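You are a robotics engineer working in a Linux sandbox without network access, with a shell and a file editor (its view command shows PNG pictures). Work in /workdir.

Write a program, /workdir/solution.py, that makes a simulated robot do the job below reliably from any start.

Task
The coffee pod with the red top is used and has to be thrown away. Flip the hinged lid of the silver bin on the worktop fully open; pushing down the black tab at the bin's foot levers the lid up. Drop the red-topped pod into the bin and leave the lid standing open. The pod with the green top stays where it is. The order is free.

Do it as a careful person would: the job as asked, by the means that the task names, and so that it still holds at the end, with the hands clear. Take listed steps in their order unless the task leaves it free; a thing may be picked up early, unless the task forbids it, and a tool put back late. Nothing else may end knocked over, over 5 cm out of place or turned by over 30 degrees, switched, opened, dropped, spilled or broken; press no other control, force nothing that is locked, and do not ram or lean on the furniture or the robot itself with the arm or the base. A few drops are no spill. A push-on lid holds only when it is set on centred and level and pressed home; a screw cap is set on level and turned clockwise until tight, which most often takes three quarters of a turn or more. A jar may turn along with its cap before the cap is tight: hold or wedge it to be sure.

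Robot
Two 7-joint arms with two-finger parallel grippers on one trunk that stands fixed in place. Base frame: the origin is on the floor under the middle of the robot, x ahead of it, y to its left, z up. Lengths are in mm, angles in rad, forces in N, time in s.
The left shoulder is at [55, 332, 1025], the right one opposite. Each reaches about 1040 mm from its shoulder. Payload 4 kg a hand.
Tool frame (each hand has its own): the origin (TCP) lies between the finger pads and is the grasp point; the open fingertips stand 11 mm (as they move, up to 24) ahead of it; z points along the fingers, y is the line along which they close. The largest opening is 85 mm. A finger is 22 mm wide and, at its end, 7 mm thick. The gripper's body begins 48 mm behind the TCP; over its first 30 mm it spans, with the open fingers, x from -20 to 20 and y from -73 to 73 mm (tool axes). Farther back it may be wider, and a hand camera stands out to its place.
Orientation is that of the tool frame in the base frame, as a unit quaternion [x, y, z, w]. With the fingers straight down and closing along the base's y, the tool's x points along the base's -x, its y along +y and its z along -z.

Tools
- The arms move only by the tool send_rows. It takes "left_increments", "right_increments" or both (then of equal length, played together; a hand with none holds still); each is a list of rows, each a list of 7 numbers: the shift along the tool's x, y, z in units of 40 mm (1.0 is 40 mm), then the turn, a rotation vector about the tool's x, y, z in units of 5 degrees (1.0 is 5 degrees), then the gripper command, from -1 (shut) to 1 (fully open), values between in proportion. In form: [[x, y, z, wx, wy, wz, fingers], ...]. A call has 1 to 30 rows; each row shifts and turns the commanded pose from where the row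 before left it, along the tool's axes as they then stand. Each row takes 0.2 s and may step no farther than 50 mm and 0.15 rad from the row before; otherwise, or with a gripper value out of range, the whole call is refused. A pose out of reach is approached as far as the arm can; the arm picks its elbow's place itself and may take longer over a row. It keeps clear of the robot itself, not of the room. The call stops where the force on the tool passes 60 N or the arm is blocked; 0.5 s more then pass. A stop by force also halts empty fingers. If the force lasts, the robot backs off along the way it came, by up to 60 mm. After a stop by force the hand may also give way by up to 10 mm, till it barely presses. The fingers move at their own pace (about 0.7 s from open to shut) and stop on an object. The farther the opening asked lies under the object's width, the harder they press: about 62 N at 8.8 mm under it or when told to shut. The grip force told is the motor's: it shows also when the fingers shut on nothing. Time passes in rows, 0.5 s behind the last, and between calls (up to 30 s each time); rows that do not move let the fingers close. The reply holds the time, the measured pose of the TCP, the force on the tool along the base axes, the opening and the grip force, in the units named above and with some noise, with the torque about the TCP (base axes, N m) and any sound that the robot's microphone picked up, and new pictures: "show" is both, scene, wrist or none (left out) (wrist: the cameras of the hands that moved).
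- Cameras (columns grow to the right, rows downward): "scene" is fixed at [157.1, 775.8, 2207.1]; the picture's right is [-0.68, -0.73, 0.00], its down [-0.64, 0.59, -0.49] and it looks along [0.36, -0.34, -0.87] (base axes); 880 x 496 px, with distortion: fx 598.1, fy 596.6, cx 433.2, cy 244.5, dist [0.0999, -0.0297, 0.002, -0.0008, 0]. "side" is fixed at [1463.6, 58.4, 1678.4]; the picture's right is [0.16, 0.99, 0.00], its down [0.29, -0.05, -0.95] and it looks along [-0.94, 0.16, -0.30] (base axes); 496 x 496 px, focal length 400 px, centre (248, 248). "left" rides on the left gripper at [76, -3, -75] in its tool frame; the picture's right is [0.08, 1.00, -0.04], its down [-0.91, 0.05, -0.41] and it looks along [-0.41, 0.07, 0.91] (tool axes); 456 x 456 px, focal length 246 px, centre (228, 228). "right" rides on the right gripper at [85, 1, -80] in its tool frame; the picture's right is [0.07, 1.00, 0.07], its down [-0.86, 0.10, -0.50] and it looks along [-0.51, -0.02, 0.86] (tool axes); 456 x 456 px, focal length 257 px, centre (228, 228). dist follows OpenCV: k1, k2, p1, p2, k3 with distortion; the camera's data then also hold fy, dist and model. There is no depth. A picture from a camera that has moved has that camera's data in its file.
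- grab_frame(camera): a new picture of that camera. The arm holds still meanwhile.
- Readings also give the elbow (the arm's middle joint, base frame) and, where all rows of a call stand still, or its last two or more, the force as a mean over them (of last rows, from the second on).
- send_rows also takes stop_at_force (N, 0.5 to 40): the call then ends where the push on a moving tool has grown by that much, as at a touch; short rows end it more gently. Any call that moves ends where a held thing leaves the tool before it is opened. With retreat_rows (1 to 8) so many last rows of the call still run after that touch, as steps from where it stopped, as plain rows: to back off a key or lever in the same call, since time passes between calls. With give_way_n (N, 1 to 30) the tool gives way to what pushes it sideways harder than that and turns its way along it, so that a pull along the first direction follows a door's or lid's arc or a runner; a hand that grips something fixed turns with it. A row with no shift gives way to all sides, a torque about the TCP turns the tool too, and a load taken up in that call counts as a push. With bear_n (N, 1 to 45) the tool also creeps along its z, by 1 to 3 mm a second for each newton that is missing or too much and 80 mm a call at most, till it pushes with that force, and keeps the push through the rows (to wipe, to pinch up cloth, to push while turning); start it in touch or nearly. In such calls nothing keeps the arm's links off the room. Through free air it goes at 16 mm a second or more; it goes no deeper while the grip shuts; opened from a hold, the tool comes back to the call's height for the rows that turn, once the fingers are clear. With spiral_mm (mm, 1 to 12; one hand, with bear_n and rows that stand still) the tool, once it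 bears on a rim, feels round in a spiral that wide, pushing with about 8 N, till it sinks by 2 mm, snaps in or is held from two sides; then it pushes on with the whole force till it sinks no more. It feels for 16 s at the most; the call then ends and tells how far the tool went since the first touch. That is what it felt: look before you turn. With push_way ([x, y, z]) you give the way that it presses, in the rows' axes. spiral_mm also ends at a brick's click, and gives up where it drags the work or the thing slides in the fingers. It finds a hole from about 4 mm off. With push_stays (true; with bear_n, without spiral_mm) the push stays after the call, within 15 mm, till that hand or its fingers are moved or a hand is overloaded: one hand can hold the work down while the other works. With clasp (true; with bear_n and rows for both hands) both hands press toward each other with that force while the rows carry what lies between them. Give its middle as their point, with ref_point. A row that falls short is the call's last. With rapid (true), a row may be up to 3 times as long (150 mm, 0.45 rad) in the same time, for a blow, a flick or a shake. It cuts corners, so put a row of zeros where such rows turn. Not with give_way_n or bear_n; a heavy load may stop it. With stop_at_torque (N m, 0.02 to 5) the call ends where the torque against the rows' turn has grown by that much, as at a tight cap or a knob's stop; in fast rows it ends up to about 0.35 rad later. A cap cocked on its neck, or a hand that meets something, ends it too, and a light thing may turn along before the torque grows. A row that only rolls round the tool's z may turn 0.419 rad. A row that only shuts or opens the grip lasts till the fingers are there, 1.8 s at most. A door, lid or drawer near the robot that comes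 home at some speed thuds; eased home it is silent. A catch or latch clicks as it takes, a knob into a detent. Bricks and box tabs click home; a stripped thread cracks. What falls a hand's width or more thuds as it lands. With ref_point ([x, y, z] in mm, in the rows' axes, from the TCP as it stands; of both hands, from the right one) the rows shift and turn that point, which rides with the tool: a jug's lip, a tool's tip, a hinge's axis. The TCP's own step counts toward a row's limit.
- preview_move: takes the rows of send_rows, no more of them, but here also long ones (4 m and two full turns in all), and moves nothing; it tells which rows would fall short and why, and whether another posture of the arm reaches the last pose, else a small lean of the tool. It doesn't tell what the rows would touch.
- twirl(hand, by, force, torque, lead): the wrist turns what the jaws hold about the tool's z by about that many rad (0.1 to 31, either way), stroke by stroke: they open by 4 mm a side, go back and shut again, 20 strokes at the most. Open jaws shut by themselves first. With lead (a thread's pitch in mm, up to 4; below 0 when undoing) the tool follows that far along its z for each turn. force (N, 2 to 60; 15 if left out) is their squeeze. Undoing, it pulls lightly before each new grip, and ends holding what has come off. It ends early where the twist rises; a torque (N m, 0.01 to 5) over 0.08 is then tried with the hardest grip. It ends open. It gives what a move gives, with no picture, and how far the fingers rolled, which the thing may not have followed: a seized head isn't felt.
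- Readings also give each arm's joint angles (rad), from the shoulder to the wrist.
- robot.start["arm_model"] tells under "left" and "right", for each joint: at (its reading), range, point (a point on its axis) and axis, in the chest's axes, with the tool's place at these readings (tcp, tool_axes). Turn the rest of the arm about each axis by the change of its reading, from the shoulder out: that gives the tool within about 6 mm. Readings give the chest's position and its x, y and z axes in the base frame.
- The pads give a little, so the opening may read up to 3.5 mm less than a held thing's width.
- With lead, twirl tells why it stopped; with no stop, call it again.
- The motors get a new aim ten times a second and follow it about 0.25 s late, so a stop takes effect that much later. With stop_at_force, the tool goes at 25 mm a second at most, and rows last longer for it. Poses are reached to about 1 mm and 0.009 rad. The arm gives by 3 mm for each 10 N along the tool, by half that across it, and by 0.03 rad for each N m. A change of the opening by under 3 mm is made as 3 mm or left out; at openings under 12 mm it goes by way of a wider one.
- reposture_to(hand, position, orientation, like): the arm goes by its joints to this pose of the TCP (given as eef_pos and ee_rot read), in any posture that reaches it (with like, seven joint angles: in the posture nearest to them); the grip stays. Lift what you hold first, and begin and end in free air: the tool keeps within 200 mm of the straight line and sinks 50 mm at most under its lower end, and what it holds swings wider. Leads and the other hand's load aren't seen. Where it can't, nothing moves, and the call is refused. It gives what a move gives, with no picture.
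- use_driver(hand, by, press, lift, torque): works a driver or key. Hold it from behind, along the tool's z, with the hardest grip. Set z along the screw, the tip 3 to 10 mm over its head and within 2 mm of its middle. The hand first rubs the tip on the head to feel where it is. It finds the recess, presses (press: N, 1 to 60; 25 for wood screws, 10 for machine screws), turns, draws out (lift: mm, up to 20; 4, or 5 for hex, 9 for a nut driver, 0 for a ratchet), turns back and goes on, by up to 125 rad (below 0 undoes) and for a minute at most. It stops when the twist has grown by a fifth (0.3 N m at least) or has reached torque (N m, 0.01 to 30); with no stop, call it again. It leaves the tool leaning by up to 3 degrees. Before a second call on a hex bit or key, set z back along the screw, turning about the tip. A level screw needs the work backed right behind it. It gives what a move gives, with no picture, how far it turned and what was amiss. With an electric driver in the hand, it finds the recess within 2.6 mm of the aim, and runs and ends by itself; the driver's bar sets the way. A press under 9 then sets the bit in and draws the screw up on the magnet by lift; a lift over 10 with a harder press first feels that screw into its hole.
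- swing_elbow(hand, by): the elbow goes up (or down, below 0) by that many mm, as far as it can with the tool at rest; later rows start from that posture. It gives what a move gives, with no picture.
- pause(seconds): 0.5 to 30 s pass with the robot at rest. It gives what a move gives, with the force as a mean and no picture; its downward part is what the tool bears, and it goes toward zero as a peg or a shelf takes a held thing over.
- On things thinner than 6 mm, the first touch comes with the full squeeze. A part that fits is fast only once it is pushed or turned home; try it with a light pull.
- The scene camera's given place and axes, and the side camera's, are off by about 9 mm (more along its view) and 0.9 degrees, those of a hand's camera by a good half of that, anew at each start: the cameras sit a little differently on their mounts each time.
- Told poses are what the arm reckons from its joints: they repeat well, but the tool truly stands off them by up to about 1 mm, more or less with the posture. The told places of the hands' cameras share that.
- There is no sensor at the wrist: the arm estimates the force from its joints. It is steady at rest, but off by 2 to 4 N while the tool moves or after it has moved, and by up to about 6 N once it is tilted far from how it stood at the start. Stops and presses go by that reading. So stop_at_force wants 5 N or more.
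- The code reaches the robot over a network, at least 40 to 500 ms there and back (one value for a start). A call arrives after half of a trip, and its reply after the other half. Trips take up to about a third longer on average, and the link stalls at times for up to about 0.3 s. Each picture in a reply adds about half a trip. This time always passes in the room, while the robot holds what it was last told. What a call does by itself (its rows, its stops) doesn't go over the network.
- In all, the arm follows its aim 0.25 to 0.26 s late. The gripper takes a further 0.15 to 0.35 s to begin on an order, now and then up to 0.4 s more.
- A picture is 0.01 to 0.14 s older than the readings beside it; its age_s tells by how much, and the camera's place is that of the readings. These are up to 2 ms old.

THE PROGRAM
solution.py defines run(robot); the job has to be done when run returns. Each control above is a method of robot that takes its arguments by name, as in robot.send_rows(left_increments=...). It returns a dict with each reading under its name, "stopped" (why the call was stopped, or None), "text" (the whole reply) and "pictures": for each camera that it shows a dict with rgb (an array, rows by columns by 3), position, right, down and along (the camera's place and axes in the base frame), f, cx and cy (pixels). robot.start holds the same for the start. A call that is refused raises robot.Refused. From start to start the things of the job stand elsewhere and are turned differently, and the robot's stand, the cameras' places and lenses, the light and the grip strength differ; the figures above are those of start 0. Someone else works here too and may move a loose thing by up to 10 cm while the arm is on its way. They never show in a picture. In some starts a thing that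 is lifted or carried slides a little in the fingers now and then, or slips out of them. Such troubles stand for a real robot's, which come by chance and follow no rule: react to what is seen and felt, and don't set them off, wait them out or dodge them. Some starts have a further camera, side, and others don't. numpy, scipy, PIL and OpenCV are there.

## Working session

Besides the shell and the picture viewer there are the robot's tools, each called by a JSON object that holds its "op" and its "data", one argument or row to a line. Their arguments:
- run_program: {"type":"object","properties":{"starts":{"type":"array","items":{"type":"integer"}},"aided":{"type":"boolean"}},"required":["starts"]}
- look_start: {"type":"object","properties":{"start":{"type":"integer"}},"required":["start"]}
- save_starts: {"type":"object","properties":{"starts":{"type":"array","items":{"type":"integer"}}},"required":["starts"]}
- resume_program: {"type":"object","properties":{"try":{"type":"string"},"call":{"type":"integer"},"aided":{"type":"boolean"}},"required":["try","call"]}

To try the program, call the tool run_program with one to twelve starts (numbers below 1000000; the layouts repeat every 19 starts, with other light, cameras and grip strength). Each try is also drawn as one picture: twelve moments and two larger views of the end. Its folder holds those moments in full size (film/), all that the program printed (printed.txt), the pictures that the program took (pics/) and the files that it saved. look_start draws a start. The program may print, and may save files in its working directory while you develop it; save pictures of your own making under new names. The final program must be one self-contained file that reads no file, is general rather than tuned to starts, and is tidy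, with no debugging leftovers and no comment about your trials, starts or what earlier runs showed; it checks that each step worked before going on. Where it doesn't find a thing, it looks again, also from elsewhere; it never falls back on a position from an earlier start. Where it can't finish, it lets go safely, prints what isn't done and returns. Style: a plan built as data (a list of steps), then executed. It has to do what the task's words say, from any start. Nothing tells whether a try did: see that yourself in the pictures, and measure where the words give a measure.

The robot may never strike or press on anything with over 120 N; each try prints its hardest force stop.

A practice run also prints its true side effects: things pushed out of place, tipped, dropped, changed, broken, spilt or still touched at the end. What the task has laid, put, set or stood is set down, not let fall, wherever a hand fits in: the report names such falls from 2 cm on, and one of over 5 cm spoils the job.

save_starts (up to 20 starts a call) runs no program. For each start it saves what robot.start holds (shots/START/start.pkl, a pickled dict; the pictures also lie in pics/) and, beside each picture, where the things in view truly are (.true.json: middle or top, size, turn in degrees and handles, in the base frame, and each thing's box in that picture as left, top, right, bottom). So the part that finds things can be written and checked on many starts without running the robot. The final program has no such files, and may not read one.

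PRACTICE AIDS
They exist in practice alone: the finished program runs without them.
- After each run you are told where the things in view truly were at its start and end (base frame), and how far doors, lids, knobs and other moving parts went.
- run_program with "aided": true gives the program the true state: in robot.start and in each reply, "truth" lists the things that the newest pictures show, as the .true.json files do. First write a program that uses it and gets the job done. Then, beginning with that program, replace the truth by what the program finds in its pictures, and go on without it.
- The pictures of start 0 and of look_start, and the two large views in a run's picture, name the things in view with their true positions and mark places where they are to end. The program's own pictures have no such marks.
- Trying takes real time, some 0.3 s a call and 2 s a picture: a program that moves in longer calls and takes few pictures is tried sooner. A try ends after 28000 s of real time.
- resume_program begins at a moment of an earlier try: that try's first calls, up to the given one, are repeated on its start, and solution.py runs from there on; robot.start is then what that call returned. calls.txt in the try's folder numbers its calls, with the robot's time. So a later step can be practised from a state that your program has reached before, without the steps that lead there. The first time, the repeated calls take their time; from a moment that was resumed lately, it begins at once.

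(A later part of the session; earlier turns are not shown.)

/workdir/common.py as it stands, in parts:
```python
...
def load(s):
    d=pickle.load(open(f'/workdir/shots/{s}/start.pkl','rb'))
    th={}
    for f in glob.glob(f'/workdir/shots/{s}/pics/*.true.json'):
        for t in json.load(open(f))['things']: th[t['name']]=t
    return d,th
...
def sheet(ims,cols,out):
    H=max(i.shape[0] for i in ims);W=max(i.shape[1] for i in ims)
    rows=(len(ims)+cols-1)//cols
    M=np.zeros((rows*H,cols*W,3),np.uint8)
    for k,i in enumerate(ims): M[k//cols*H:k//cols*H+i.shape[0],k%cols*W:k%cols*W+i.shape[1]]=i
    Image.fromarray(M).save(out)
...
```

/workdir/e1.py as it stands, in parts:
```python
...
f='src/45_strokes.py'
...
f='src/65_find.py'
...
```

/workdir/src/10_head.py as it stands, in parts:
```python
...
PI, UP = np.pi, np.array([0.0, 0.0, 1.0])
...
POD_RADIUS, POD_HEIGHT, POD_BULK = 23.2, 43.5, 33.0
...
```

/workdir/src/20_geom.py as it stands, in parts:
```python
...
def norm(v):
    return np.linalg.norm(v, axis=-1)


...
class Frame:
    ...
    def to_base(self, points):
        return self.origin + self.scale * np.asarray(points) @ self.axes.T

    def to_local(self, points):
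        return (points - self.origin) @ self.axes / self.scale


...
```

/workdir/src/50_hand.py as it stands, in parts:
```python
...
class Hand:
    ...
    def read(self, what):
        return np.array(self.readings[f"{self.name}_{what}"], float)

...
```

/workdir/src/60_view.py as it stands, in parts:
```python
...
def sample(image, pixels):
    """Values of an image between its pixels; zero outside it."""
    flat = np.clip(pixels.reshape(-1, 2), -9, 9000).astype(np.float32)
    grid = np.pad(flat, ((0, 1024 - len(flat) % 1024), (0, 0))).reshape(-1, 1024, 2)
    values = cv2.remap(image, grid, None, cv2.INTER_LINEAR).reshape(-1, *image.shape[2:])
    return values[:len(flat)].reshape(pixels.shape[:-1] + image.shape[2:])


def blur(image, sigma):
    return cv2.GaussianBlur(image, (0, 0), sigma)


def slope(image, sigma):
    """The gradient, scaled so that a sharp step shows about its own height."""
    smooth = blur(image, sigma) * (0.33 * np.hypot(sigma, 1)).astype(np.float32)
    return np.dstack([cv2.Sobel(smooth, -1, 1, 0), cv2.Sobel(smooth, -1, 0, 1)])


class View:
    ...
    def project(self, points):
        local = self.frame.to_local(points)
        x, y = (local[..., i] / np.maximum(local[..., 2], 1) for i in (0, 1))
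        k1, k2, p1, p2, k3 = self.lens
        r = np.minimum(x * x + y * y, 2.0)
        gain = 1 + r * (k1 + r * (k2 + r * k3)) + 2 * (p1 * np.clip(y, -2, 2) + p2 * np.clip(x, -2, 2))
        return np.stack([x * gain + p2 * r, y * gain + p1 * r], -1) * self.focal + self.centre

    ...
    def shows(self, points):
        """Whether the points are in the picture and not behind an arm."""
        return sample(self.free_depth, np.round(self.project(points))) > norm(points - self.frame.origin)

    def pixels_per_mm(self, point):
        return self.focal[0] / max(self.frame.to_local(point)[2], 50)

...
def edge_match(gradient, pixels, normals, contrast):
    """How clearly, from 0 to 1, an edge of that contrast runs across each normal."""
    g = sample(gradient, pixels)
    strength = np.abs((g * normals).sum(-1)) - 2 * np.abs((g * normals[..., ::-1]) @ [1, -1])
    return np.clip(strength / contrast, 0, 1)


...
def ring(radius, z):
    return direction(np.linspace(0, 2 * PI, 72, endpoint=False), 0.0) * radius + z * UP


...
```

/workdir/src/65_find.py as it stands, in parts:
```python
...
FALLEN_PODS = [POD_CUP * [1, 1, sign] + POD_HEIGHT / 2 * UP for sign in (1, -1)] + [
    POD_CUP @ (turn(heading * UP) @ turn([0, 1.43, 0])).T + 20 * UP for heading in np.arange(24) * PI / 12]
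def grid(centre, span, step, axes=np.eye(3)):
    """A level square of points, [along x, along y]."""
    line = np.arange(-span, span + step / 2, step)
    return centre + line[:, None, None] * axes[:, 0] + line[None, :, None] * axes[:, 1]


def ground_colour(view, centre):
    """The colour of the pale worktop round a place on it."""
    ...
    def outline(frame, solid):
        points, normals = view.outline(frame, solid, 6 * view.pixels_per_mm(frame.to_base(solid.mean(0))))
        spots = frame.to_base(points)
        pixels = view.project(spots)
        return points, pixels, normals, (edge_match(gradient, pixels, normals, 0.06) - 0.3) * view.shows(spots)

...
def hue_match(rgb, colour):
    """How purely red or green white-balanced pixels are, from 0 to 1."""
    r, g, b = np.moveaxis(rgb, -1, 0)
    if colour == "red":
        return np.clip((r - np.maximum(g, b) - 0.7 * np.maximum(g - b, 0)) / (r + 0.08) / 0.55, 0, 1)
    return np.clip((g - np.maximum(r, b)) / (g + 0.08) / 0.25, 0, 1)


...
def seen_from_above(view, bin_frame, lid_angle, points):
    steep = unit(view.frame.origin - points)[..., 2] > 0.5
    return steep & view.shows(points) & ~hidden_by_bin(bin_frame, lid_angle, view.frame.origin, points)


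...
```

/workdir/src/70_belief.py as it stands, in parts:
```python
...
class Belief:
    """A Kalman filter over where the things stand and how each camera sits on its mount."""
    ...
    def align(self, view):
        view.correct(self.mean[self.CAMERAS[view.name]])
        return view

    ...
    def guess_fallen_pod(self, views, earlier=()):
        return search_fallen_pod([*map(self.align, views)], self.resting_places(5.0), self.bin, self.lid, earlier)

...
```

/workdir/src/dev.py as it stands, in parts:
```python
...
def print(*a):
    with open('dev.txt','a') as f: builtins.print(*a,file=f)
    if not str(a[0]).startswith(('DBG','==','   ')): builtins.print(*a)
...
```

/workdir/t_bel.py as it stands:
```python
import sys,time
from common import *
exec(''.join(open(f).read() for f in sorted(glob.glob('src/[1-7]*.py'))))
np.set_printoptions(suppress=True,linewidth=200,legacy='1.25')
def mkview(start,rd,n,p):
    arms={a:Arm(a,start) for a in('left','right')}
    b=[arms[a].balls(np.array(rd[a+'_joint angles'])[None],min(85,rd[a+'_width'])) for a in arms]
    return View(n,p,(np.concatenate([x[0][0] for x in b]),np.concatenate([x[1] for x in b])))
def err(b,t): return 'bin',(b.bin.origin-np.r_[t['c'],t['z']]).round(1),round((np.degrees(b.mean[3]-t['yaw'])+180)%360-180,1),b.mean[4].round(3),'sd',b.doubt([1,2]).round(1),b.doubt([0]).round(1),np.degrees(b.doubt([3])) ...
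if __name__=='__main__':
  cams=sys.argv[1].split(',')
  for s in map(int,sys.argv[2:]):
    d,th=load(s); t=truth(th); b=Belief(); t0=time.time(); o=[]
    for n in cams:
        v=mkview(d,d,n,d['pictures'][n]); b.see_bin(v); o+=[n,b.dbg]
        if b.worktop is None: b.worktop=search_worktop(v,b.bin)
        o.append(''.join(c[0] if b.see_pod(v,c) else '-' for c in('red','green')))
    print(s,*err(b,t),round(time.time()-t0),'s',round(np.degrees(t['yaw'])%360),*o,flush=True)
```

View /workdir/v/b.png

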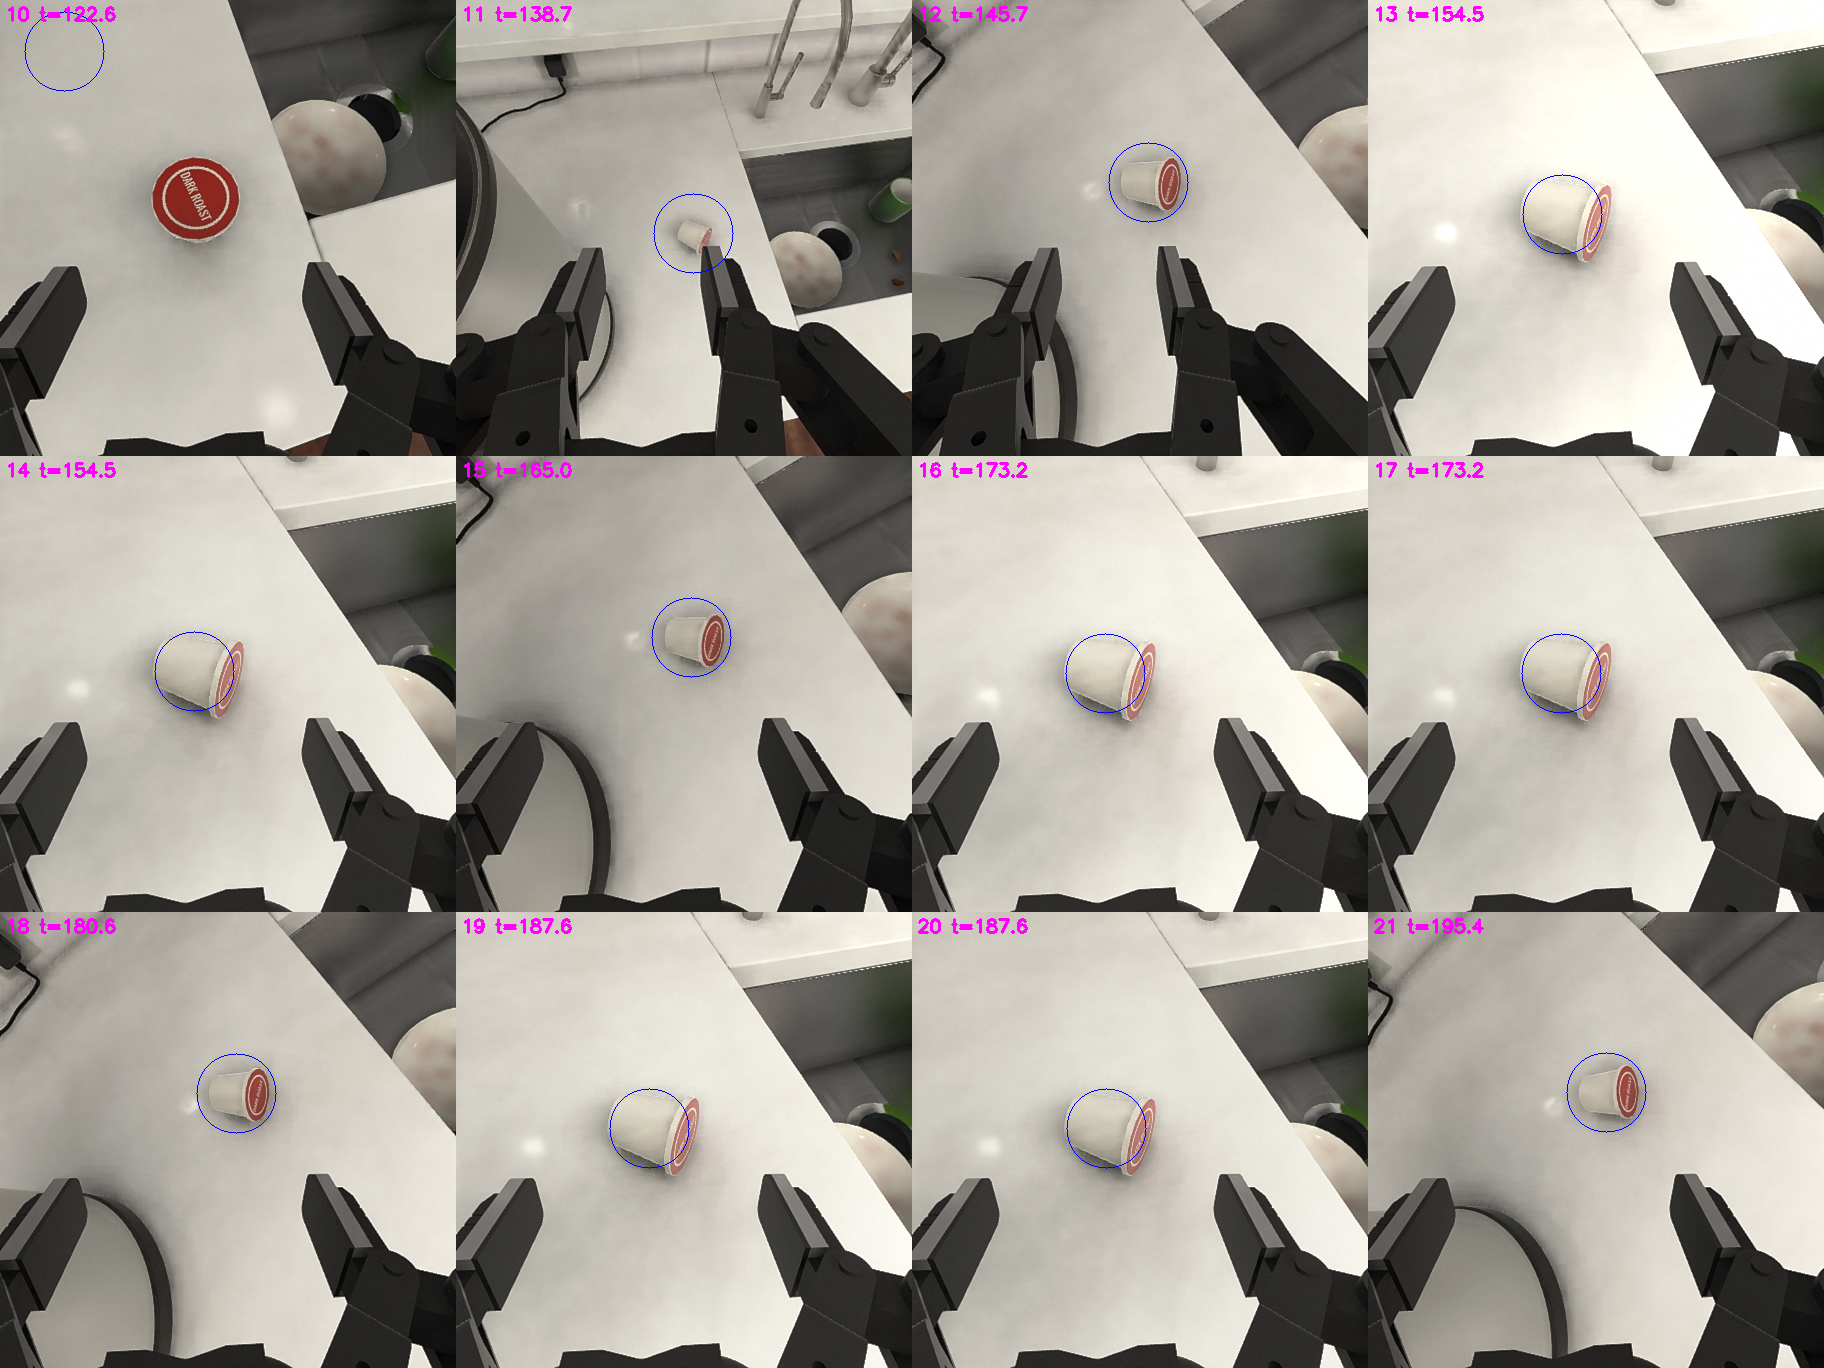

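View /workdir/v/a.png

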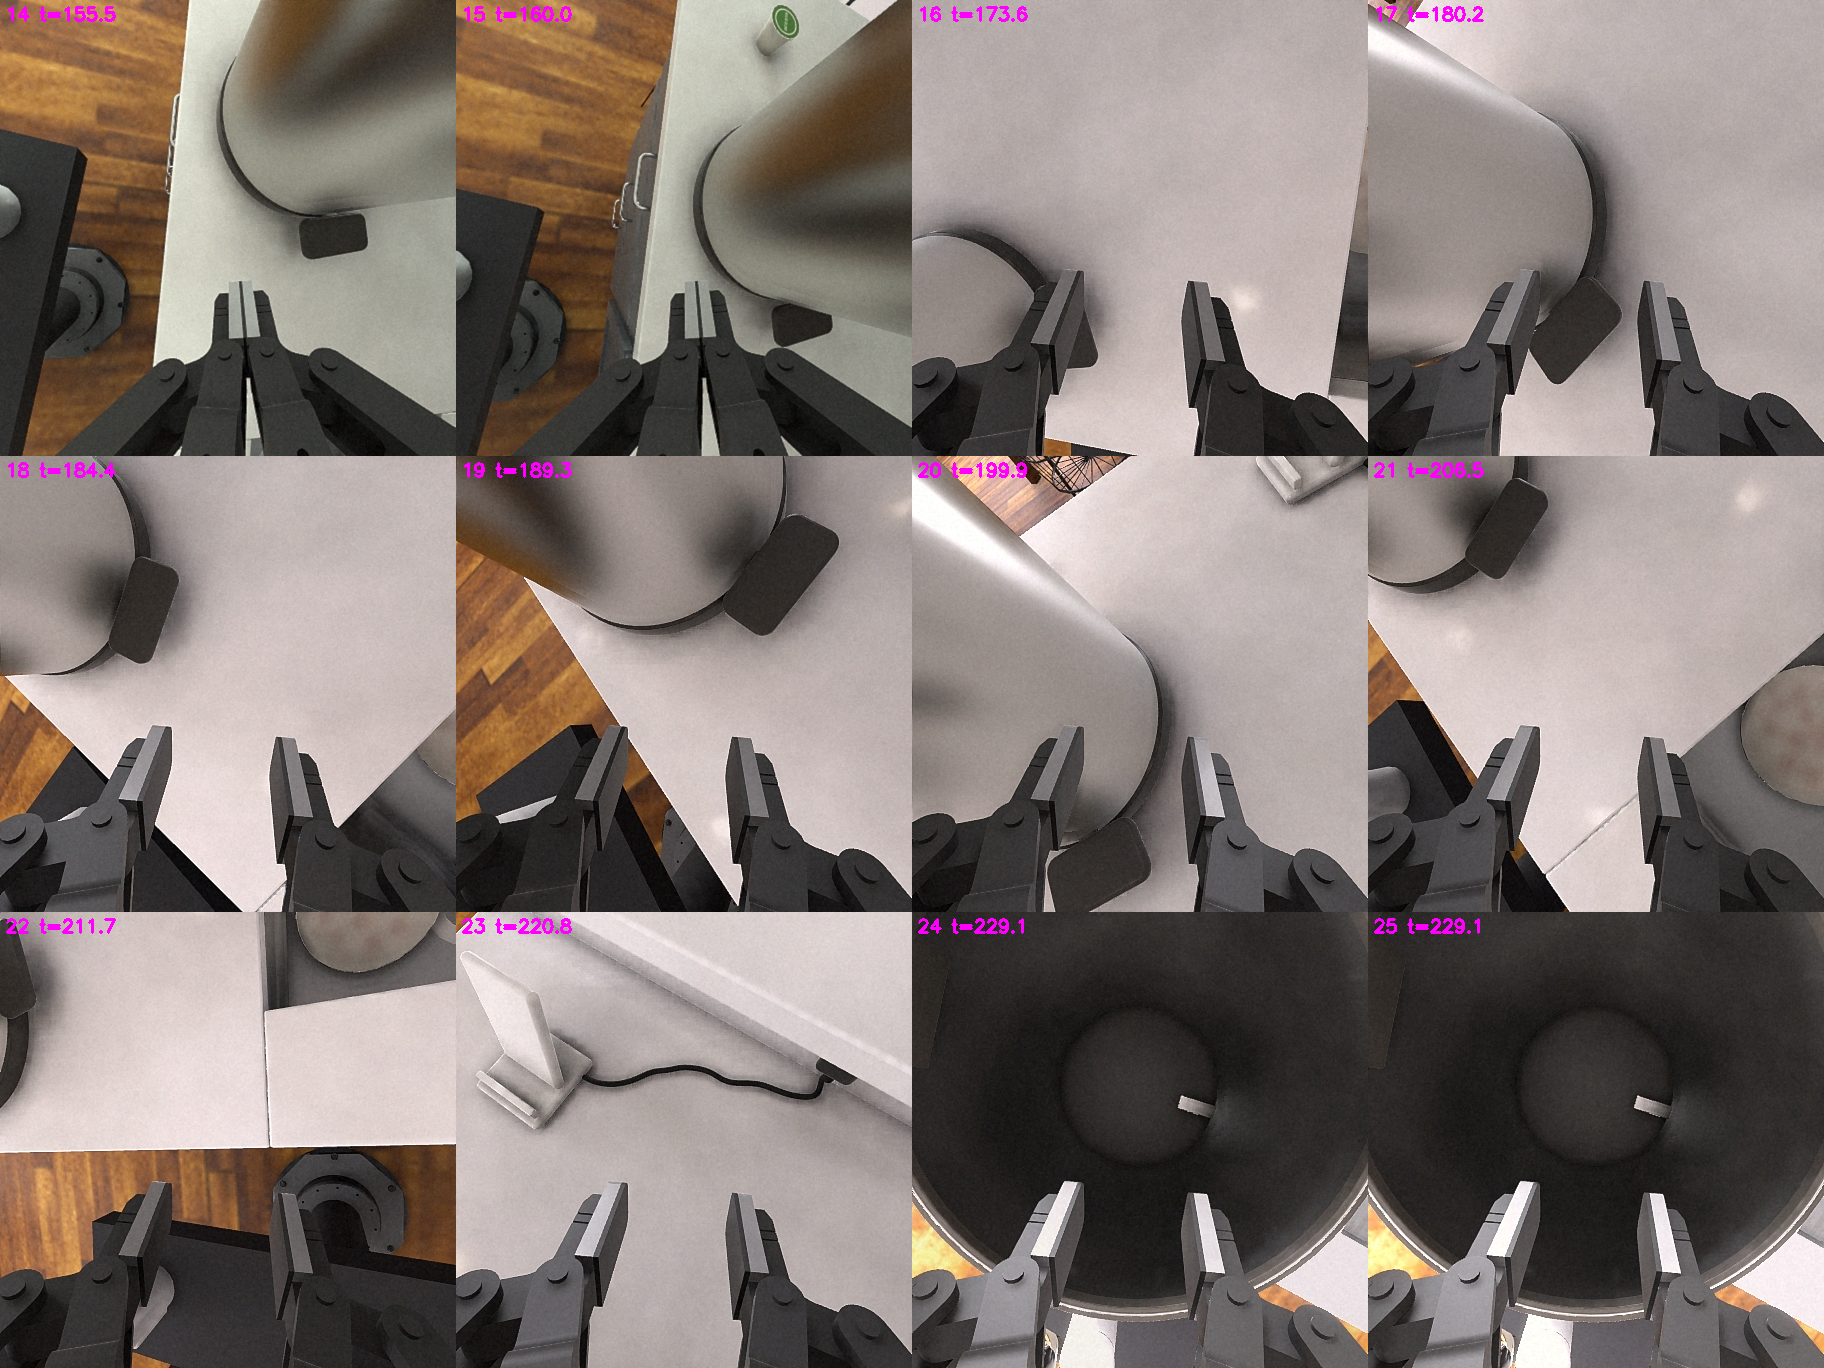

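```bash
cd /workdir && cat > mkset.py <<'E'
import re,os
from t_bel import *
S=[]
def add(run,st,L,p,first):
    for n,pic in L['pics']:
        if n in('left','right'):
            rd=L['rd']
            if any(rd[h+'_grasp_force']>3 and rd[h+'_width']>20 for h in('left','right')): continue
            if S and S[-1]['run']==run and np.allclose(S[-1]['pic']['position'],pic['position'],atol=3): continue
            S.append(dict(run=run,t=rd['t'],st={k:v for k,v in st.items() if k!='pictures'}|{'pictures':{h:{k:v for k,v in st['pictures'][h].items() if k!='rgb'} for h in('left','right')}},rd=rd,n=n,pic=pic,mean=L['mean'],lid=L['lid'],worktop=L['worktop'],p=p))
for d in sorted(glob.glob('runs/014_*')):
    if not os.path.exists(d+'/rec.pkl'): continue
    st,LOG=pickle.load(open(d+'/log.pkl','rb'))
    for kind,i,t,_ in pickle.load(open(d+'/rec.pkl','rb')):
        if kind!='empty' and t: add(d,st,LOG[i],np.array(t['centre']),LOG[0])
man={'runs/015_start209':[(90,[683.5,420.3,931]),(300,[535,583,0])],'runs/015_start216':[(146,[998.5,150.8,926]),(232,[993,131,927])]}
for d in sorted(glob.glob('runs/0*')):
    if not os.path.exists(d+'/dev.txt'): continue
    ev=man.get(d,[]); t=0; first=True
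    for l in open(d+'/dev.txt'):
        m=re.search(r' t=([\d.]+)',l)
        if m: t=float(m[1])
        if l.startswith('TRUE pod'):
            if not first: ev.append((t,eval(l[9:])))
            first=False
    if not ev: continue
    st,LOG=pickle.load(open(d+'/log.pkl','rb'))
    for L in LOG:
        e=[p for t,p in ev if t<=L['rd']['t']]
        if e: add(d,st,L,np.array(e[-1],float),LOG[0])
pickle.dump(S,open('v/set.pkl','wb')); print(len(S))
E
cat > t_set.py <<'E'
import os
from t_bel import *
if os.environ.get('ALT'): exec(open(os.environ['ALT']).read())
S=pickle.load(open('v/set.pkl','rb'))
def prep(s):
    b=Belief(); b.mean=s['mean'].copy(); b.lid=s['lid']; b.worktop=Frame(*s['worktop']); return b,b.align(mkview(s['st'],s['rd'],s['n'],s['pic']))
def one(i):
    s=S[i]; b,v=prep(s); p=s['p']
    foot,score=b.guess_fallen_pod([v])
    vis=seen_from_above(v,b.bin,b.lid,p+ring(22,0)).mean() if abs(p[2]-b.mean[0]-21)<12 else 0
    return i,vis,norm(p-v.frame.origin),norm((foot-p)[:2]),score,norm(foot-v.frame.origin),*foot
if __name__=='__main__':
    from multiprocessing import Pool
    R=np.array(Pool(2).map(one,range(len(S)))); np.save('v/res.npy',R)
    hit=R[:,3]<12; vis=R[:,1]>.95
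    for lo,hi in((0,220),(220,330),(330,430),(430,2000)):
        m=vis&(R[:,2]>=lo)&(R[:,2]<hi); f=~hit&(R[:,5]>=lo)&(R[:,5]<hi)
        print(lo,hi,'true',np.sort(R[m&hit,4]).round(2),'missed',R[m&~hit,0],'\n     false',f.sum(),np.sort(R[f,4])[::-1][:16].round(2),'med',np.median(R[f,4]).round(2))
    print('partial hits',np.sort(R[hit&~vis,4]).round(2)); print('err',np.percentile(R[hit&(R[:,2]<220),3],[50,90,100]))
E
export OMP_NUM_THREADS=1; python mkset.py && time python t_set.py
```

```text
284
0 220 true [0.19 0.2  0.22 0.22 0.24 0.25 0.26 0.26 0.26 0.26 0.31 0.34 0.35 0.36 0.37 0.38 0.4  0.4  0.41 0.42 0.43 0.43 0.44 0.45 0.46 0.49 0.55 0.55 0.58 0.59 0.59 0.6  0.61 0.61 0.64 0.65 0.66 0.7 ] missed [] 
     false 1 [-0.02] med -0.02
220 330 true [0.34 0.37 0.41 0.43 0.43 0.44 0.44 0.46 0.46 0.51 0.51 0.51 0.52 0.53 0.53 0.56 0.58 0.58 0.61 0.61 0.61 0.65 0.66 0.67] missed [] 
     false 38 [0.31 0.25 0.24 0.23 0.23 0.22 0.21 0.2  0.19 0.18 0.16 0.14 0.14 0.14 0.14 0.13] med 0.11
330 430 true [0.43 0.46 0.48 0.49 0.53 0.55 0.56 0.56 0.57 0.58 0.58 0.58 0.61 0.61 0.61 0.61 0.63 0.65 0.69] missed [ 70. 232.] 
     false 72 [0.27 0.26 0.26 0.26 0.26 0.25 0.25 0.24 0.23 0.23 0.22 0.22 0.21 0.21 0.2  0.2 ] med 0.12
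430 2000 true [0.57] missed [ 83. 116.] 
     false 84 [0.51 0.46 0.46 0.39 0.37 0.35 0.34 0.33 0.33 0.3  0.29 0.29 0.29 0.29 0.28 0.28] med 0.18
partial hits [0.17 0.26 0.31 0.34 0.36 0.38 0.39]
err [1.82486425 2.90705205 5.4749202 ]
real	0m49.898s
user	1m35.466s
sys	0m2.031s
```

```bash
cd /workdir && cat > alt2.py <<'E'
O=dict(sig=0,dark=0,opp=0,tol=0,con=0.05); O.update(eval('dict('+os.environ.get('O','')+')'))
def search_fallen_pod(views, middles, bin_frame, lid_angle, earlier=()):
    def in_sight(view, points):
        return seen_from_above(view, bin_frame, lid_angle, points)

    def edges_of(view):
        tint = blur(view.rgb, 0.5) / ground_colour(view, bin_frame.origin)
        pale = tint.mean(2) + 0.8 * np.clip(2 * hue_match(tint, "red") - 0.4, 0, 1) * (tint[..., 0] > 0.45)
        size = view.focal[0] / (view.frame.origin - bin_frame.origin)[2]
        ok = cv2.erode(pale, np.ones((5, 5))) > O['dark'] if O['dark'] else cv2.dilate(pale, np.ones((5, 5))) > 0.55
        return -slope(pale, max(0.9, O['sig'] * size)) * ok[..., None]

    def fit(edges, pixels, normals):
        return edge_match(edges, pixels, normals, O['con']) * np.where((sample(edges, pixels) * normals).sum(-1) > 0, 1, O['opp']) - 0.25

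    def roundness(view, edges):
        pixels, spokes = view.project(middles)[:, None], ring(1, 0)[::6, :2]
        size = view.focal[0] / np.maximum(view.frame.to_local(middles)[:, 2, None, None], 50)
        rings = [fit(edges, pixels + radius * size * spokes, spokes) for radius in range(18, 33, 2)]
        return np.max(rings, 0).mean(1) * in_sight(view, middles)

    def likeness(solid, foot):
        feet, score = grid(foot, 10, 2).reshape(-1, 1, 3), 0.0
        for view, edges in zip(views, all_edges):
            size = view.pixels_per_mm(foot)
            points, normals = view.outline(Frame(foot, np.eye(3)), solid, 5 * size)
            pixels = view.project(feet + points)
            match = np.max([fit(edges, pixels + k * O['tol'] * size * normals, normals) for k in ((-1, 0, 1) if O['tol'] else (0,))], 0) * in_sight(view, foot + points)
            score = score + match.sum(1) / max(len(points), 1)
        return score.max(), feet[score.argmax(), 0]

    all_edges = [edges_of(view) for view in views]
    promise, found = sum(map(roundness, views, all_edges)), []
    for _ in range(6):
        middle = middles[promise.argmax()]
        promise[norm(middles - middle) < 15] = -np.inf
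        found += [likeness(solid, middle - POD_HEIGHT / 2 * UP) for solid in FALLEN_PODS]
    score, foot = max(found, key=lambda match: match[0])
    return foot, score
E
export OMP_NUM_THREADS=1; for o in "sig=0.8" "dark=0.3" "tol=0.7" "dark=0.3,opp=0.5" "dark=0.4,tol=0.7,opp=0.5"; do echo "#### $o"; O=$o ALT=alt2.py python t_set.py | tr -s ' '; done
```

```text
#### sig=0.8
0 220 true [0.19 0.2 0.22 0.22 0.24 0.25 0.26 0.26 0.26 0.26 0.31 0.34 0.35 0.36 0.37 0.38 0.4 0.4 0.41 0.42 0.43 0.43 0.44 0.45 0.46 0.49 0.55 0.55 0.58 0.59 0.59 0.6 0.61 0.61 0.64 0.65 0.66 0.7 ] missed [] 
 false 1 [-0.02] med -0.02
220 330 true [0.34 0.37 0.41 0.43 0.43 0.44 0.44 0.46 0.46 0.51 0.51 0.51 0.52 0.53 0.53 0.56 0.58 0.58 0.61 0.61 0.61 0.65 0.66 0.67] missed [] 
 false 38 [0.31 0.25 0.24 0.23 0.23 0.22 0.21 0.2 0.19 0.18 0.16 0.14 0.14 0.14 0.14 0.13] med 0.11
330 430 true [0.43 0.46 0.48 0.49 0.53 0.55 0.56 0.56 0.57 0.58 0.58 0.58 0.61 0.61 0.61 0.61 0.63 0.65 0.69] missed [ 70. 232.] 
 false 72 [0.27 0.26 0.26 0.26 0.26 0.25 0.25 0.24 0.23 0.23 0.22 0.22 0.21 0.21 0.2 0.2 ] med 0.12
430 2000 true [0.57] missed [ 83. 116.] 
 false 84 [0.51 0.46 0.46 0.39 0.37 0.35 0.34 0.33 0.33 0.3 0.29 0.29 0.29 0.29 0.28 0.28] med 0.18
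partial hits [0.17 0.26 0.31 0.34 0.36 0.38 0.39]
err [1.82486425 2.90705205 5.4749202 ]
#### dark=0.3
0 220 true [0.19 0.2 0.22 0.22 0.24 0.25 0.26 0.26 0.26 0.26 0.31 0.34 0.35 0.36 0.37 0.38 0.4 0.4 0.41 0.42 0.43 0.43 0.44 0.45 0.46 0.49 0.55 0.55 0.58 0.59 0.59 0.6 0.61 0.61 0.64 0.65 0.66 0.7 ] missed [] 
 false 1 [-0.02] med -0.02
220 330 true [0.34 0.37 0.41 0.43 0.43 0.44 0.44 0.46 0.46 0.51 0.51 0.51 0.52 0.53 0.53 0.56 0.58 0.58 0.61 0.61 0.61 0.65 0.66 0.67] missed [] 
 false 38 [0.31 0.25 0.24 0.23 0.23 0.22 0.21 0.2 0.19 0.18 0.16 0.14 0.14 0.14 0.14 0.13] med 0.11
330 430 true [0.43 0.46 0.48 0.49 0.53 0.55 0.56 0.56 0.57 0.58 0.58 0.58 0.61 0.61 0.61 0.61 0.63 0.65 0.69] missed [ 70. 232.] 
 false 72 [0.27 0.26 0.26 0.26 0.26 0.25 0.25 0.24 0.23 0.23 0.22 0.22 0.21 0.21 0.2 0.2 ] med 0.12
430 2000 true [0.57] missed [ 83. 116.] 
 false 84 [0.51 0.46 0.46 0.39 0.37 0.35 0.34 0.33 0.33 0.3 0.29 0.29 0.29 0.29 0.28 0.28] med 0.18
partial hits [0.17 0.26 0.31 0.34 0.36 0.38 0.39]
err [1.82486425 2.90705205 5.4749202 ]
#### tol=0.7
0 220 true [0.19 0.2 0.22 0.22 0.24 0.25 0.26 0.26 0.26 0.26 0.31 0.34 0.35 0.36 0.37 0.38 0.4 0.4 0.41 0.42 0.43 0.43 0.44 0.45 0.46 0.49 0.55 0.55 0.58 0.59 0.59 0.6 0.61 0.61 0.64 0.65 0.66 0.7 ] missed [] 
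 false 1 [-0.02] med -0.02
220 330 true [0.34 0.37 0.41 0.43 0.43 0.44 0.44 0.46 0.46 0.51 0.51 0.51 0.52 0.53 0.53 0.56 0.58 0.58 0.61 0.61 0.61 0.65 0.66 0.67] missed [] 
 false 38 [0.31 0.25 0.24 0.23 0.23 0.22 0.21 0.2 0.19 0.18 0.16 0.14 0.14 0.14 0.14 0.13] med 0.11
330 430 true [0.43 0.46 0.48 0.49 0.53 0.55 0.56 0.56 0.57 0.58 0.58 0.58 0.61 0.61 0.61 0.61 0.63 0.65 0.69] missed [ 70. 232.] 
 false 72 [0.27 0.26 0.26 0.26 0.26 0.25 0.25 0.24 0.23 0.23 0.22 0.22 0.21 0.21 0.2 0.2 ] med 0.12
430 2000 true [0.57] missed [ 83. 116.] 
 false 84 [0.51 0.46 0.46 0.39 0.37 0.35 0.34 0.33 0.33 0.3 0.29 0.29 0.29 0.29 0.28 0.28] med 0.18
partial hits [0.17 0.26 0.31 0.34 0.36 0.38 0.39]
err [1.82486425 2.90705205 5.4749202 ]
#### dark=0.3,opp=0.5
0 220 true [0.19 0.2 0.22 0.22 0.24 0.25 0.26 0.26 0.26 0.26 0.31 0.34 0.35 0.36 0.37 0.38 0.4 0.4 0.41 0.42 0.43 0.43 0.44 0.45 0.46 0.49 0.55 0.55 0.58 0.59 0.59 0.6 0.61 0.61 0.64 0.65 0.66 0.7 ] missed [] 
 false 1 [-0.02] med -0.02
220 330 true [0.34 0.37 0.41 0.43 0.43 0.44 0.44 0.46 0.46 0.51 0.51 0.51 0.52 0.53 0.53 0.56 0.58 0.58 0.61 0.61 0.61 0.65 0.66 0.67] missed [] 
 false 38 [0.31 0.25 0.24 0.23 0.23 0.22 0.21 0.2 0.19 0.18 0.16 0.14 0.14 0.14 0.14 0.13] med 0.11
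330 430 true [0.43 0.46 0.48 0.49 0.53 0.55 0.56 0.56 0.57 0.58 0.58 0.58 0.61 0.61 0.61 0.61 0.63 0.65 0.69] missed [ 70. 232.] 
 false 72 [0.27 0.26 0.26 0.26 0.26 0.25 0.25 0.24 0.23 0.23 0.22 0.22 0.21 0.21 0.2 0.2 ] med 0.12
430 2000 true [0.57] missed [ 83. 116.] 
 false 84 [0.51 0.46 0.46 0.39 0.37 0.35 0.34 0.33 0.33 0.3 0.29 0.29 0.29 0.29 0.28 0.28] med 0.18
partial hits [0.17 0.26 0.31 0.34 0.36 0.38 0.39]
err [1.82486425 2.90705205 5.4749202 ]
#### dark=0.4,tol=0.7,opp=0.5
0 220 true [0.19 0.2 0.22 0.22 0.24 0.25 0.26 0.26 0.26 0.26 0.31 0.34 0.35 0.36 0.37 0.38 0.4 0.4 0.41 0.42 0.43 0.43 0.44 0.45 0.46 0.49 0.55 0.55 0.58 0.59 0.59 0.6 0.61 0.61 0.64 0.65 0.66 0.7 ] missed [] 
 false 1 [-0.02] med -0.02
220 330 true [0.34 0.37 0.41 0.43 0.43 0.44 0.44 0.46 0.46 0.51 0.51 0.51 0.52 0.53 0.53 0.56 0.58 0.58 0.61 0.61 0.61 0.65 0.66 0.67] missed [] 
 false 38 [0.31 0.25 0.24 0.23 0.23 0.22 0.21 0.2 0.19 0.18 0.16 0.14 0.14 0.14 0.14 0.13] med 0.11
330 430 true [0.43 0.46 0.48 0.49 0.53 0.55 0.56 0.56 0.57 0.58 0.58 0.58 0.61 0.61 0.61 0.61 0.63 0.65 0.69] missed [ 70. 232.] 
 false 72 [0.27 0.26 0.26 0.26 0.26 0.25 0.25 0.24 0.23 0.23 0.22 0.22 0.21 0.21 0.2 0.2 ] med 0.12
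430 2000 true [0.57] missed [ 83. 116.] 
 false 84 [0.51 0.46 0.46 0.39 0.37 0.35 0.34 0.33 0.33 0.3 0.29 0.29 0.29 0.29 0.28 0.28] med 0.18
partial hits [0.17 0.26 0.31 0.34 0.36 0.38 0.39]
err [1.82486425 2.90705205 5.4749202 ]
```

```bash
cd /workdir && export OMP_NUM_THREADS=1; O="dark=0.25,tol=0.7,opp=0.3" ALT=alt2.py python t_set.py 2>/dev/null| tr -s ' '; cat > t_x.py <<'E'
from t_set import *
R=np.load('v/res.npy'); hit=R[:,3]<12; m=R[:,4]-R[:,5]/1000
print('true',np.sort(m[hit]).round(2)[:25]); print('false',np.sort(m[~hit])[::-1].round(2)[:50],(~hit).sum())
ims=[]
for i in [70,232,83,116]+list(np.flatnonzero(~hit)[np.argsort(-m[~hit])[:8]]):
    s=S[i]; b,v=prep(s); im=s['pic']['rgb'].copy()
    for P,c in((s['p'],(0,0,255)),(R[i,6:9]+20*UP,(255,0,0))):
        uv=v.project(P)
        if abs(uv).max()<2000: cv2.circle(im,tuple(np.int32(uv)),35,c,1)
    cv2.putText(im,f"{i} {R[i,4]:.2f} {R[i,5]:.0f}",(5,20),0,0.6,(255,0,255),2); ims.append(im); print(i,s['run'],s['p'],b.worktop.to_local(s['p']).round())
sheet(ims,4,'v/a.png')
E
python t_x.py
```

```text
0 220 true [0.29 0.35 0.38 0.39 0.4 0.4 0.4 0.42 0.42 0.5 0.52 0.52] 0.57 missed [] 
 false 0 [] med nan
220 330 true [0.55 0.56 0.57 0.58 0.58 0.58 0.58 0.59 0.59 0.59 0.61 0.61] 0.61 missed [] 
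 false 35 [0.33 0.27 0.27 0.27 0.26 0.25 0.23 0.23] med 0.14
330 430 true [0.53 0.53 0.59 0.59 0.6 0.63 0.64 0.64 0.64 0.64 0.66 0.66] 0.64 missed [ 70. 232.] 
 false 77 [0.32 0.31 0.3 0.29 0.28 0.28 0.27 0.27] med 0.15
430 2000 true [0.6] 0.6 missed [ 83. 116.] 
 false 81 [0.58 0.53 0.39 0.38 0.36 0.36 0.34 0.34] med 0.2
partial hits [0.18 0.21 0.27 0.32 0.41 0.43 0.46 0.47 0.48]
err [1.82486425 3.03526087 6.79619665]
true [-0.4  -0.23 -0.18 -0.1  -0.06  0.06  0.06  0.06  0.14  0.14  0.14  0.14  0.16  0.18  0.18  0.2   0.2   0.2   0.2   0.21  0.22  0.22  0.22  0.22  0.23]
false [ 0.03  0.02  0.01 -0.01 -0.04 -0.05 -0.05 -0.05 -0.06 -0.07 -0.07 -0.07 -0.07 -0.07 -0.07 -0.08 -0.09 -0.09 -0.09 -0.1  -0.1  -0.11 -0.11 -0.11 -0.12 -0.12 -0.12 -0.12 -0.13 -0.13 -0.13 -0.13 -0.14
 -0.14 -0.15 -0.15 -0.15 -0.15 -0.15 -0.15 -0.16 -0.16 -0.16 -0.17 -0.17 -0.17 -0.17 -0.17 -0.17 -0.18] 193
70 runs/014_start217 [ 845. -290.  934.] [ 485. -750.   23.]
232 runs/016_start244 [1080.  -89.  938.] [ 667. -798.   20.]
83 runs/015_start209 [683.5 420.3 931. ] [ 295. -533.   20.]
116 runs/016_start230 [1012.  296.  931.] [ 675. -668.   21.]
102 runs/015_start209 [535. 583.   0.] [ 165. -356. -911.]
93 runs/015_start209 [683.5 420.3 931. ] [ 295. -533.   20.]
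44 runs/014_start206 [583. -81. 938.] [ 169. -744.   18.]
163 runs/016_start240 [1357. -593.   28.] [   40. -1397.  -892.]
194 runs/016_start242 [396. 196.  20.] [  10. -234. -896.]
110 runs/015_start216 [998.5 150.8 926. ] [ 513. -460.   15.]
276 runs/016_start246 [584.   8. 965.] [ 193. -543.   47.]
139 runs/016_start230 [1012.  296.  931.] [ 675. -668.   21.]
```

View /workdir/v/a.png

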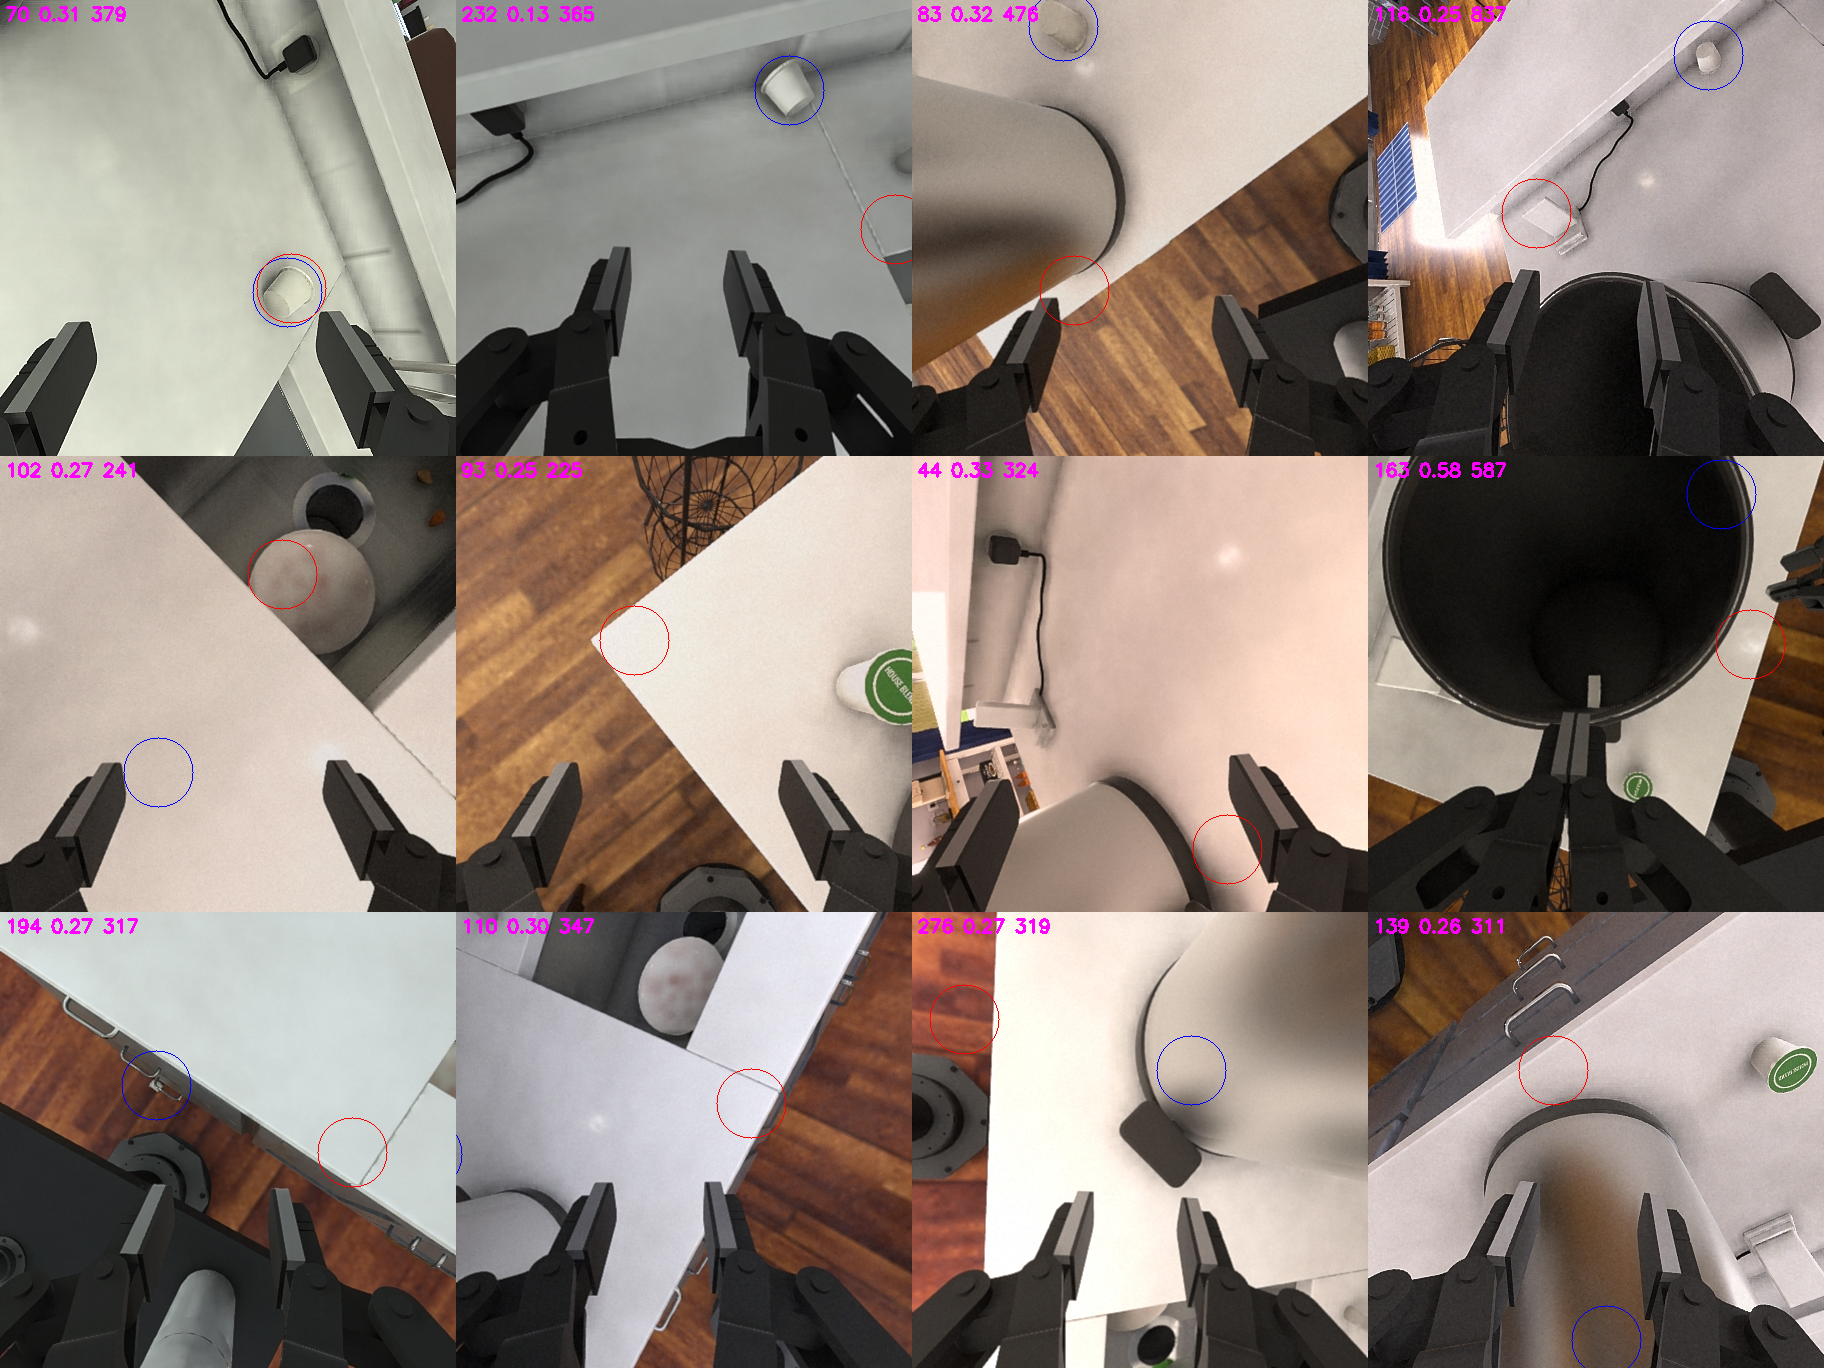

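```bash
cd /workdir && cat > t_x.py <<'E'
from t_set import *
ims=[]
for i,s in enumerate(S):
    b,v=prep(s); W=b.worktop
    P=W.to_base([[690,y,0] for y in range(-900,0,50)])
    if v.shows(P).sum()<6 or (i%3 and i not in(70,232,116,44)): continue
    im=s['pic']['rgb'].copy()
    for x,z,c in((695,0,(255,0,0)),(630,170,(0,0,255)),(650,120,(0,160,0)),(650,155,(0,160,0)),(0,0,(255,0,255))):
        P=W.to_base([[x,y,z] for y in range(-1000,1,25)])
        for uv in v.project(P[v.shows(P)]): cv2.circle(im,tuple(np.int32(uv)),1,c,-1)
    P=W.to_base([[x,y,z] for x in(660,695) for y in(-560,-490) for z in(30,90)])
    for uv in v.project(P[v.shows(P)]): cv2.circle(im,tuple(np.int32(uv)),2,(255,128,0),-1)
    cv2.putText(im,f"{i} {s['run'][-3:]}",(5,20),0,0.6,(255,0,255),2); ims.append(im)
print(len(ims)); sheet(ims[::max(1,len(ims)//12)][:12],4,'v/a.png')
E
OMP_NUM_THREADS=1 python t_x.py
```

```text
28
```

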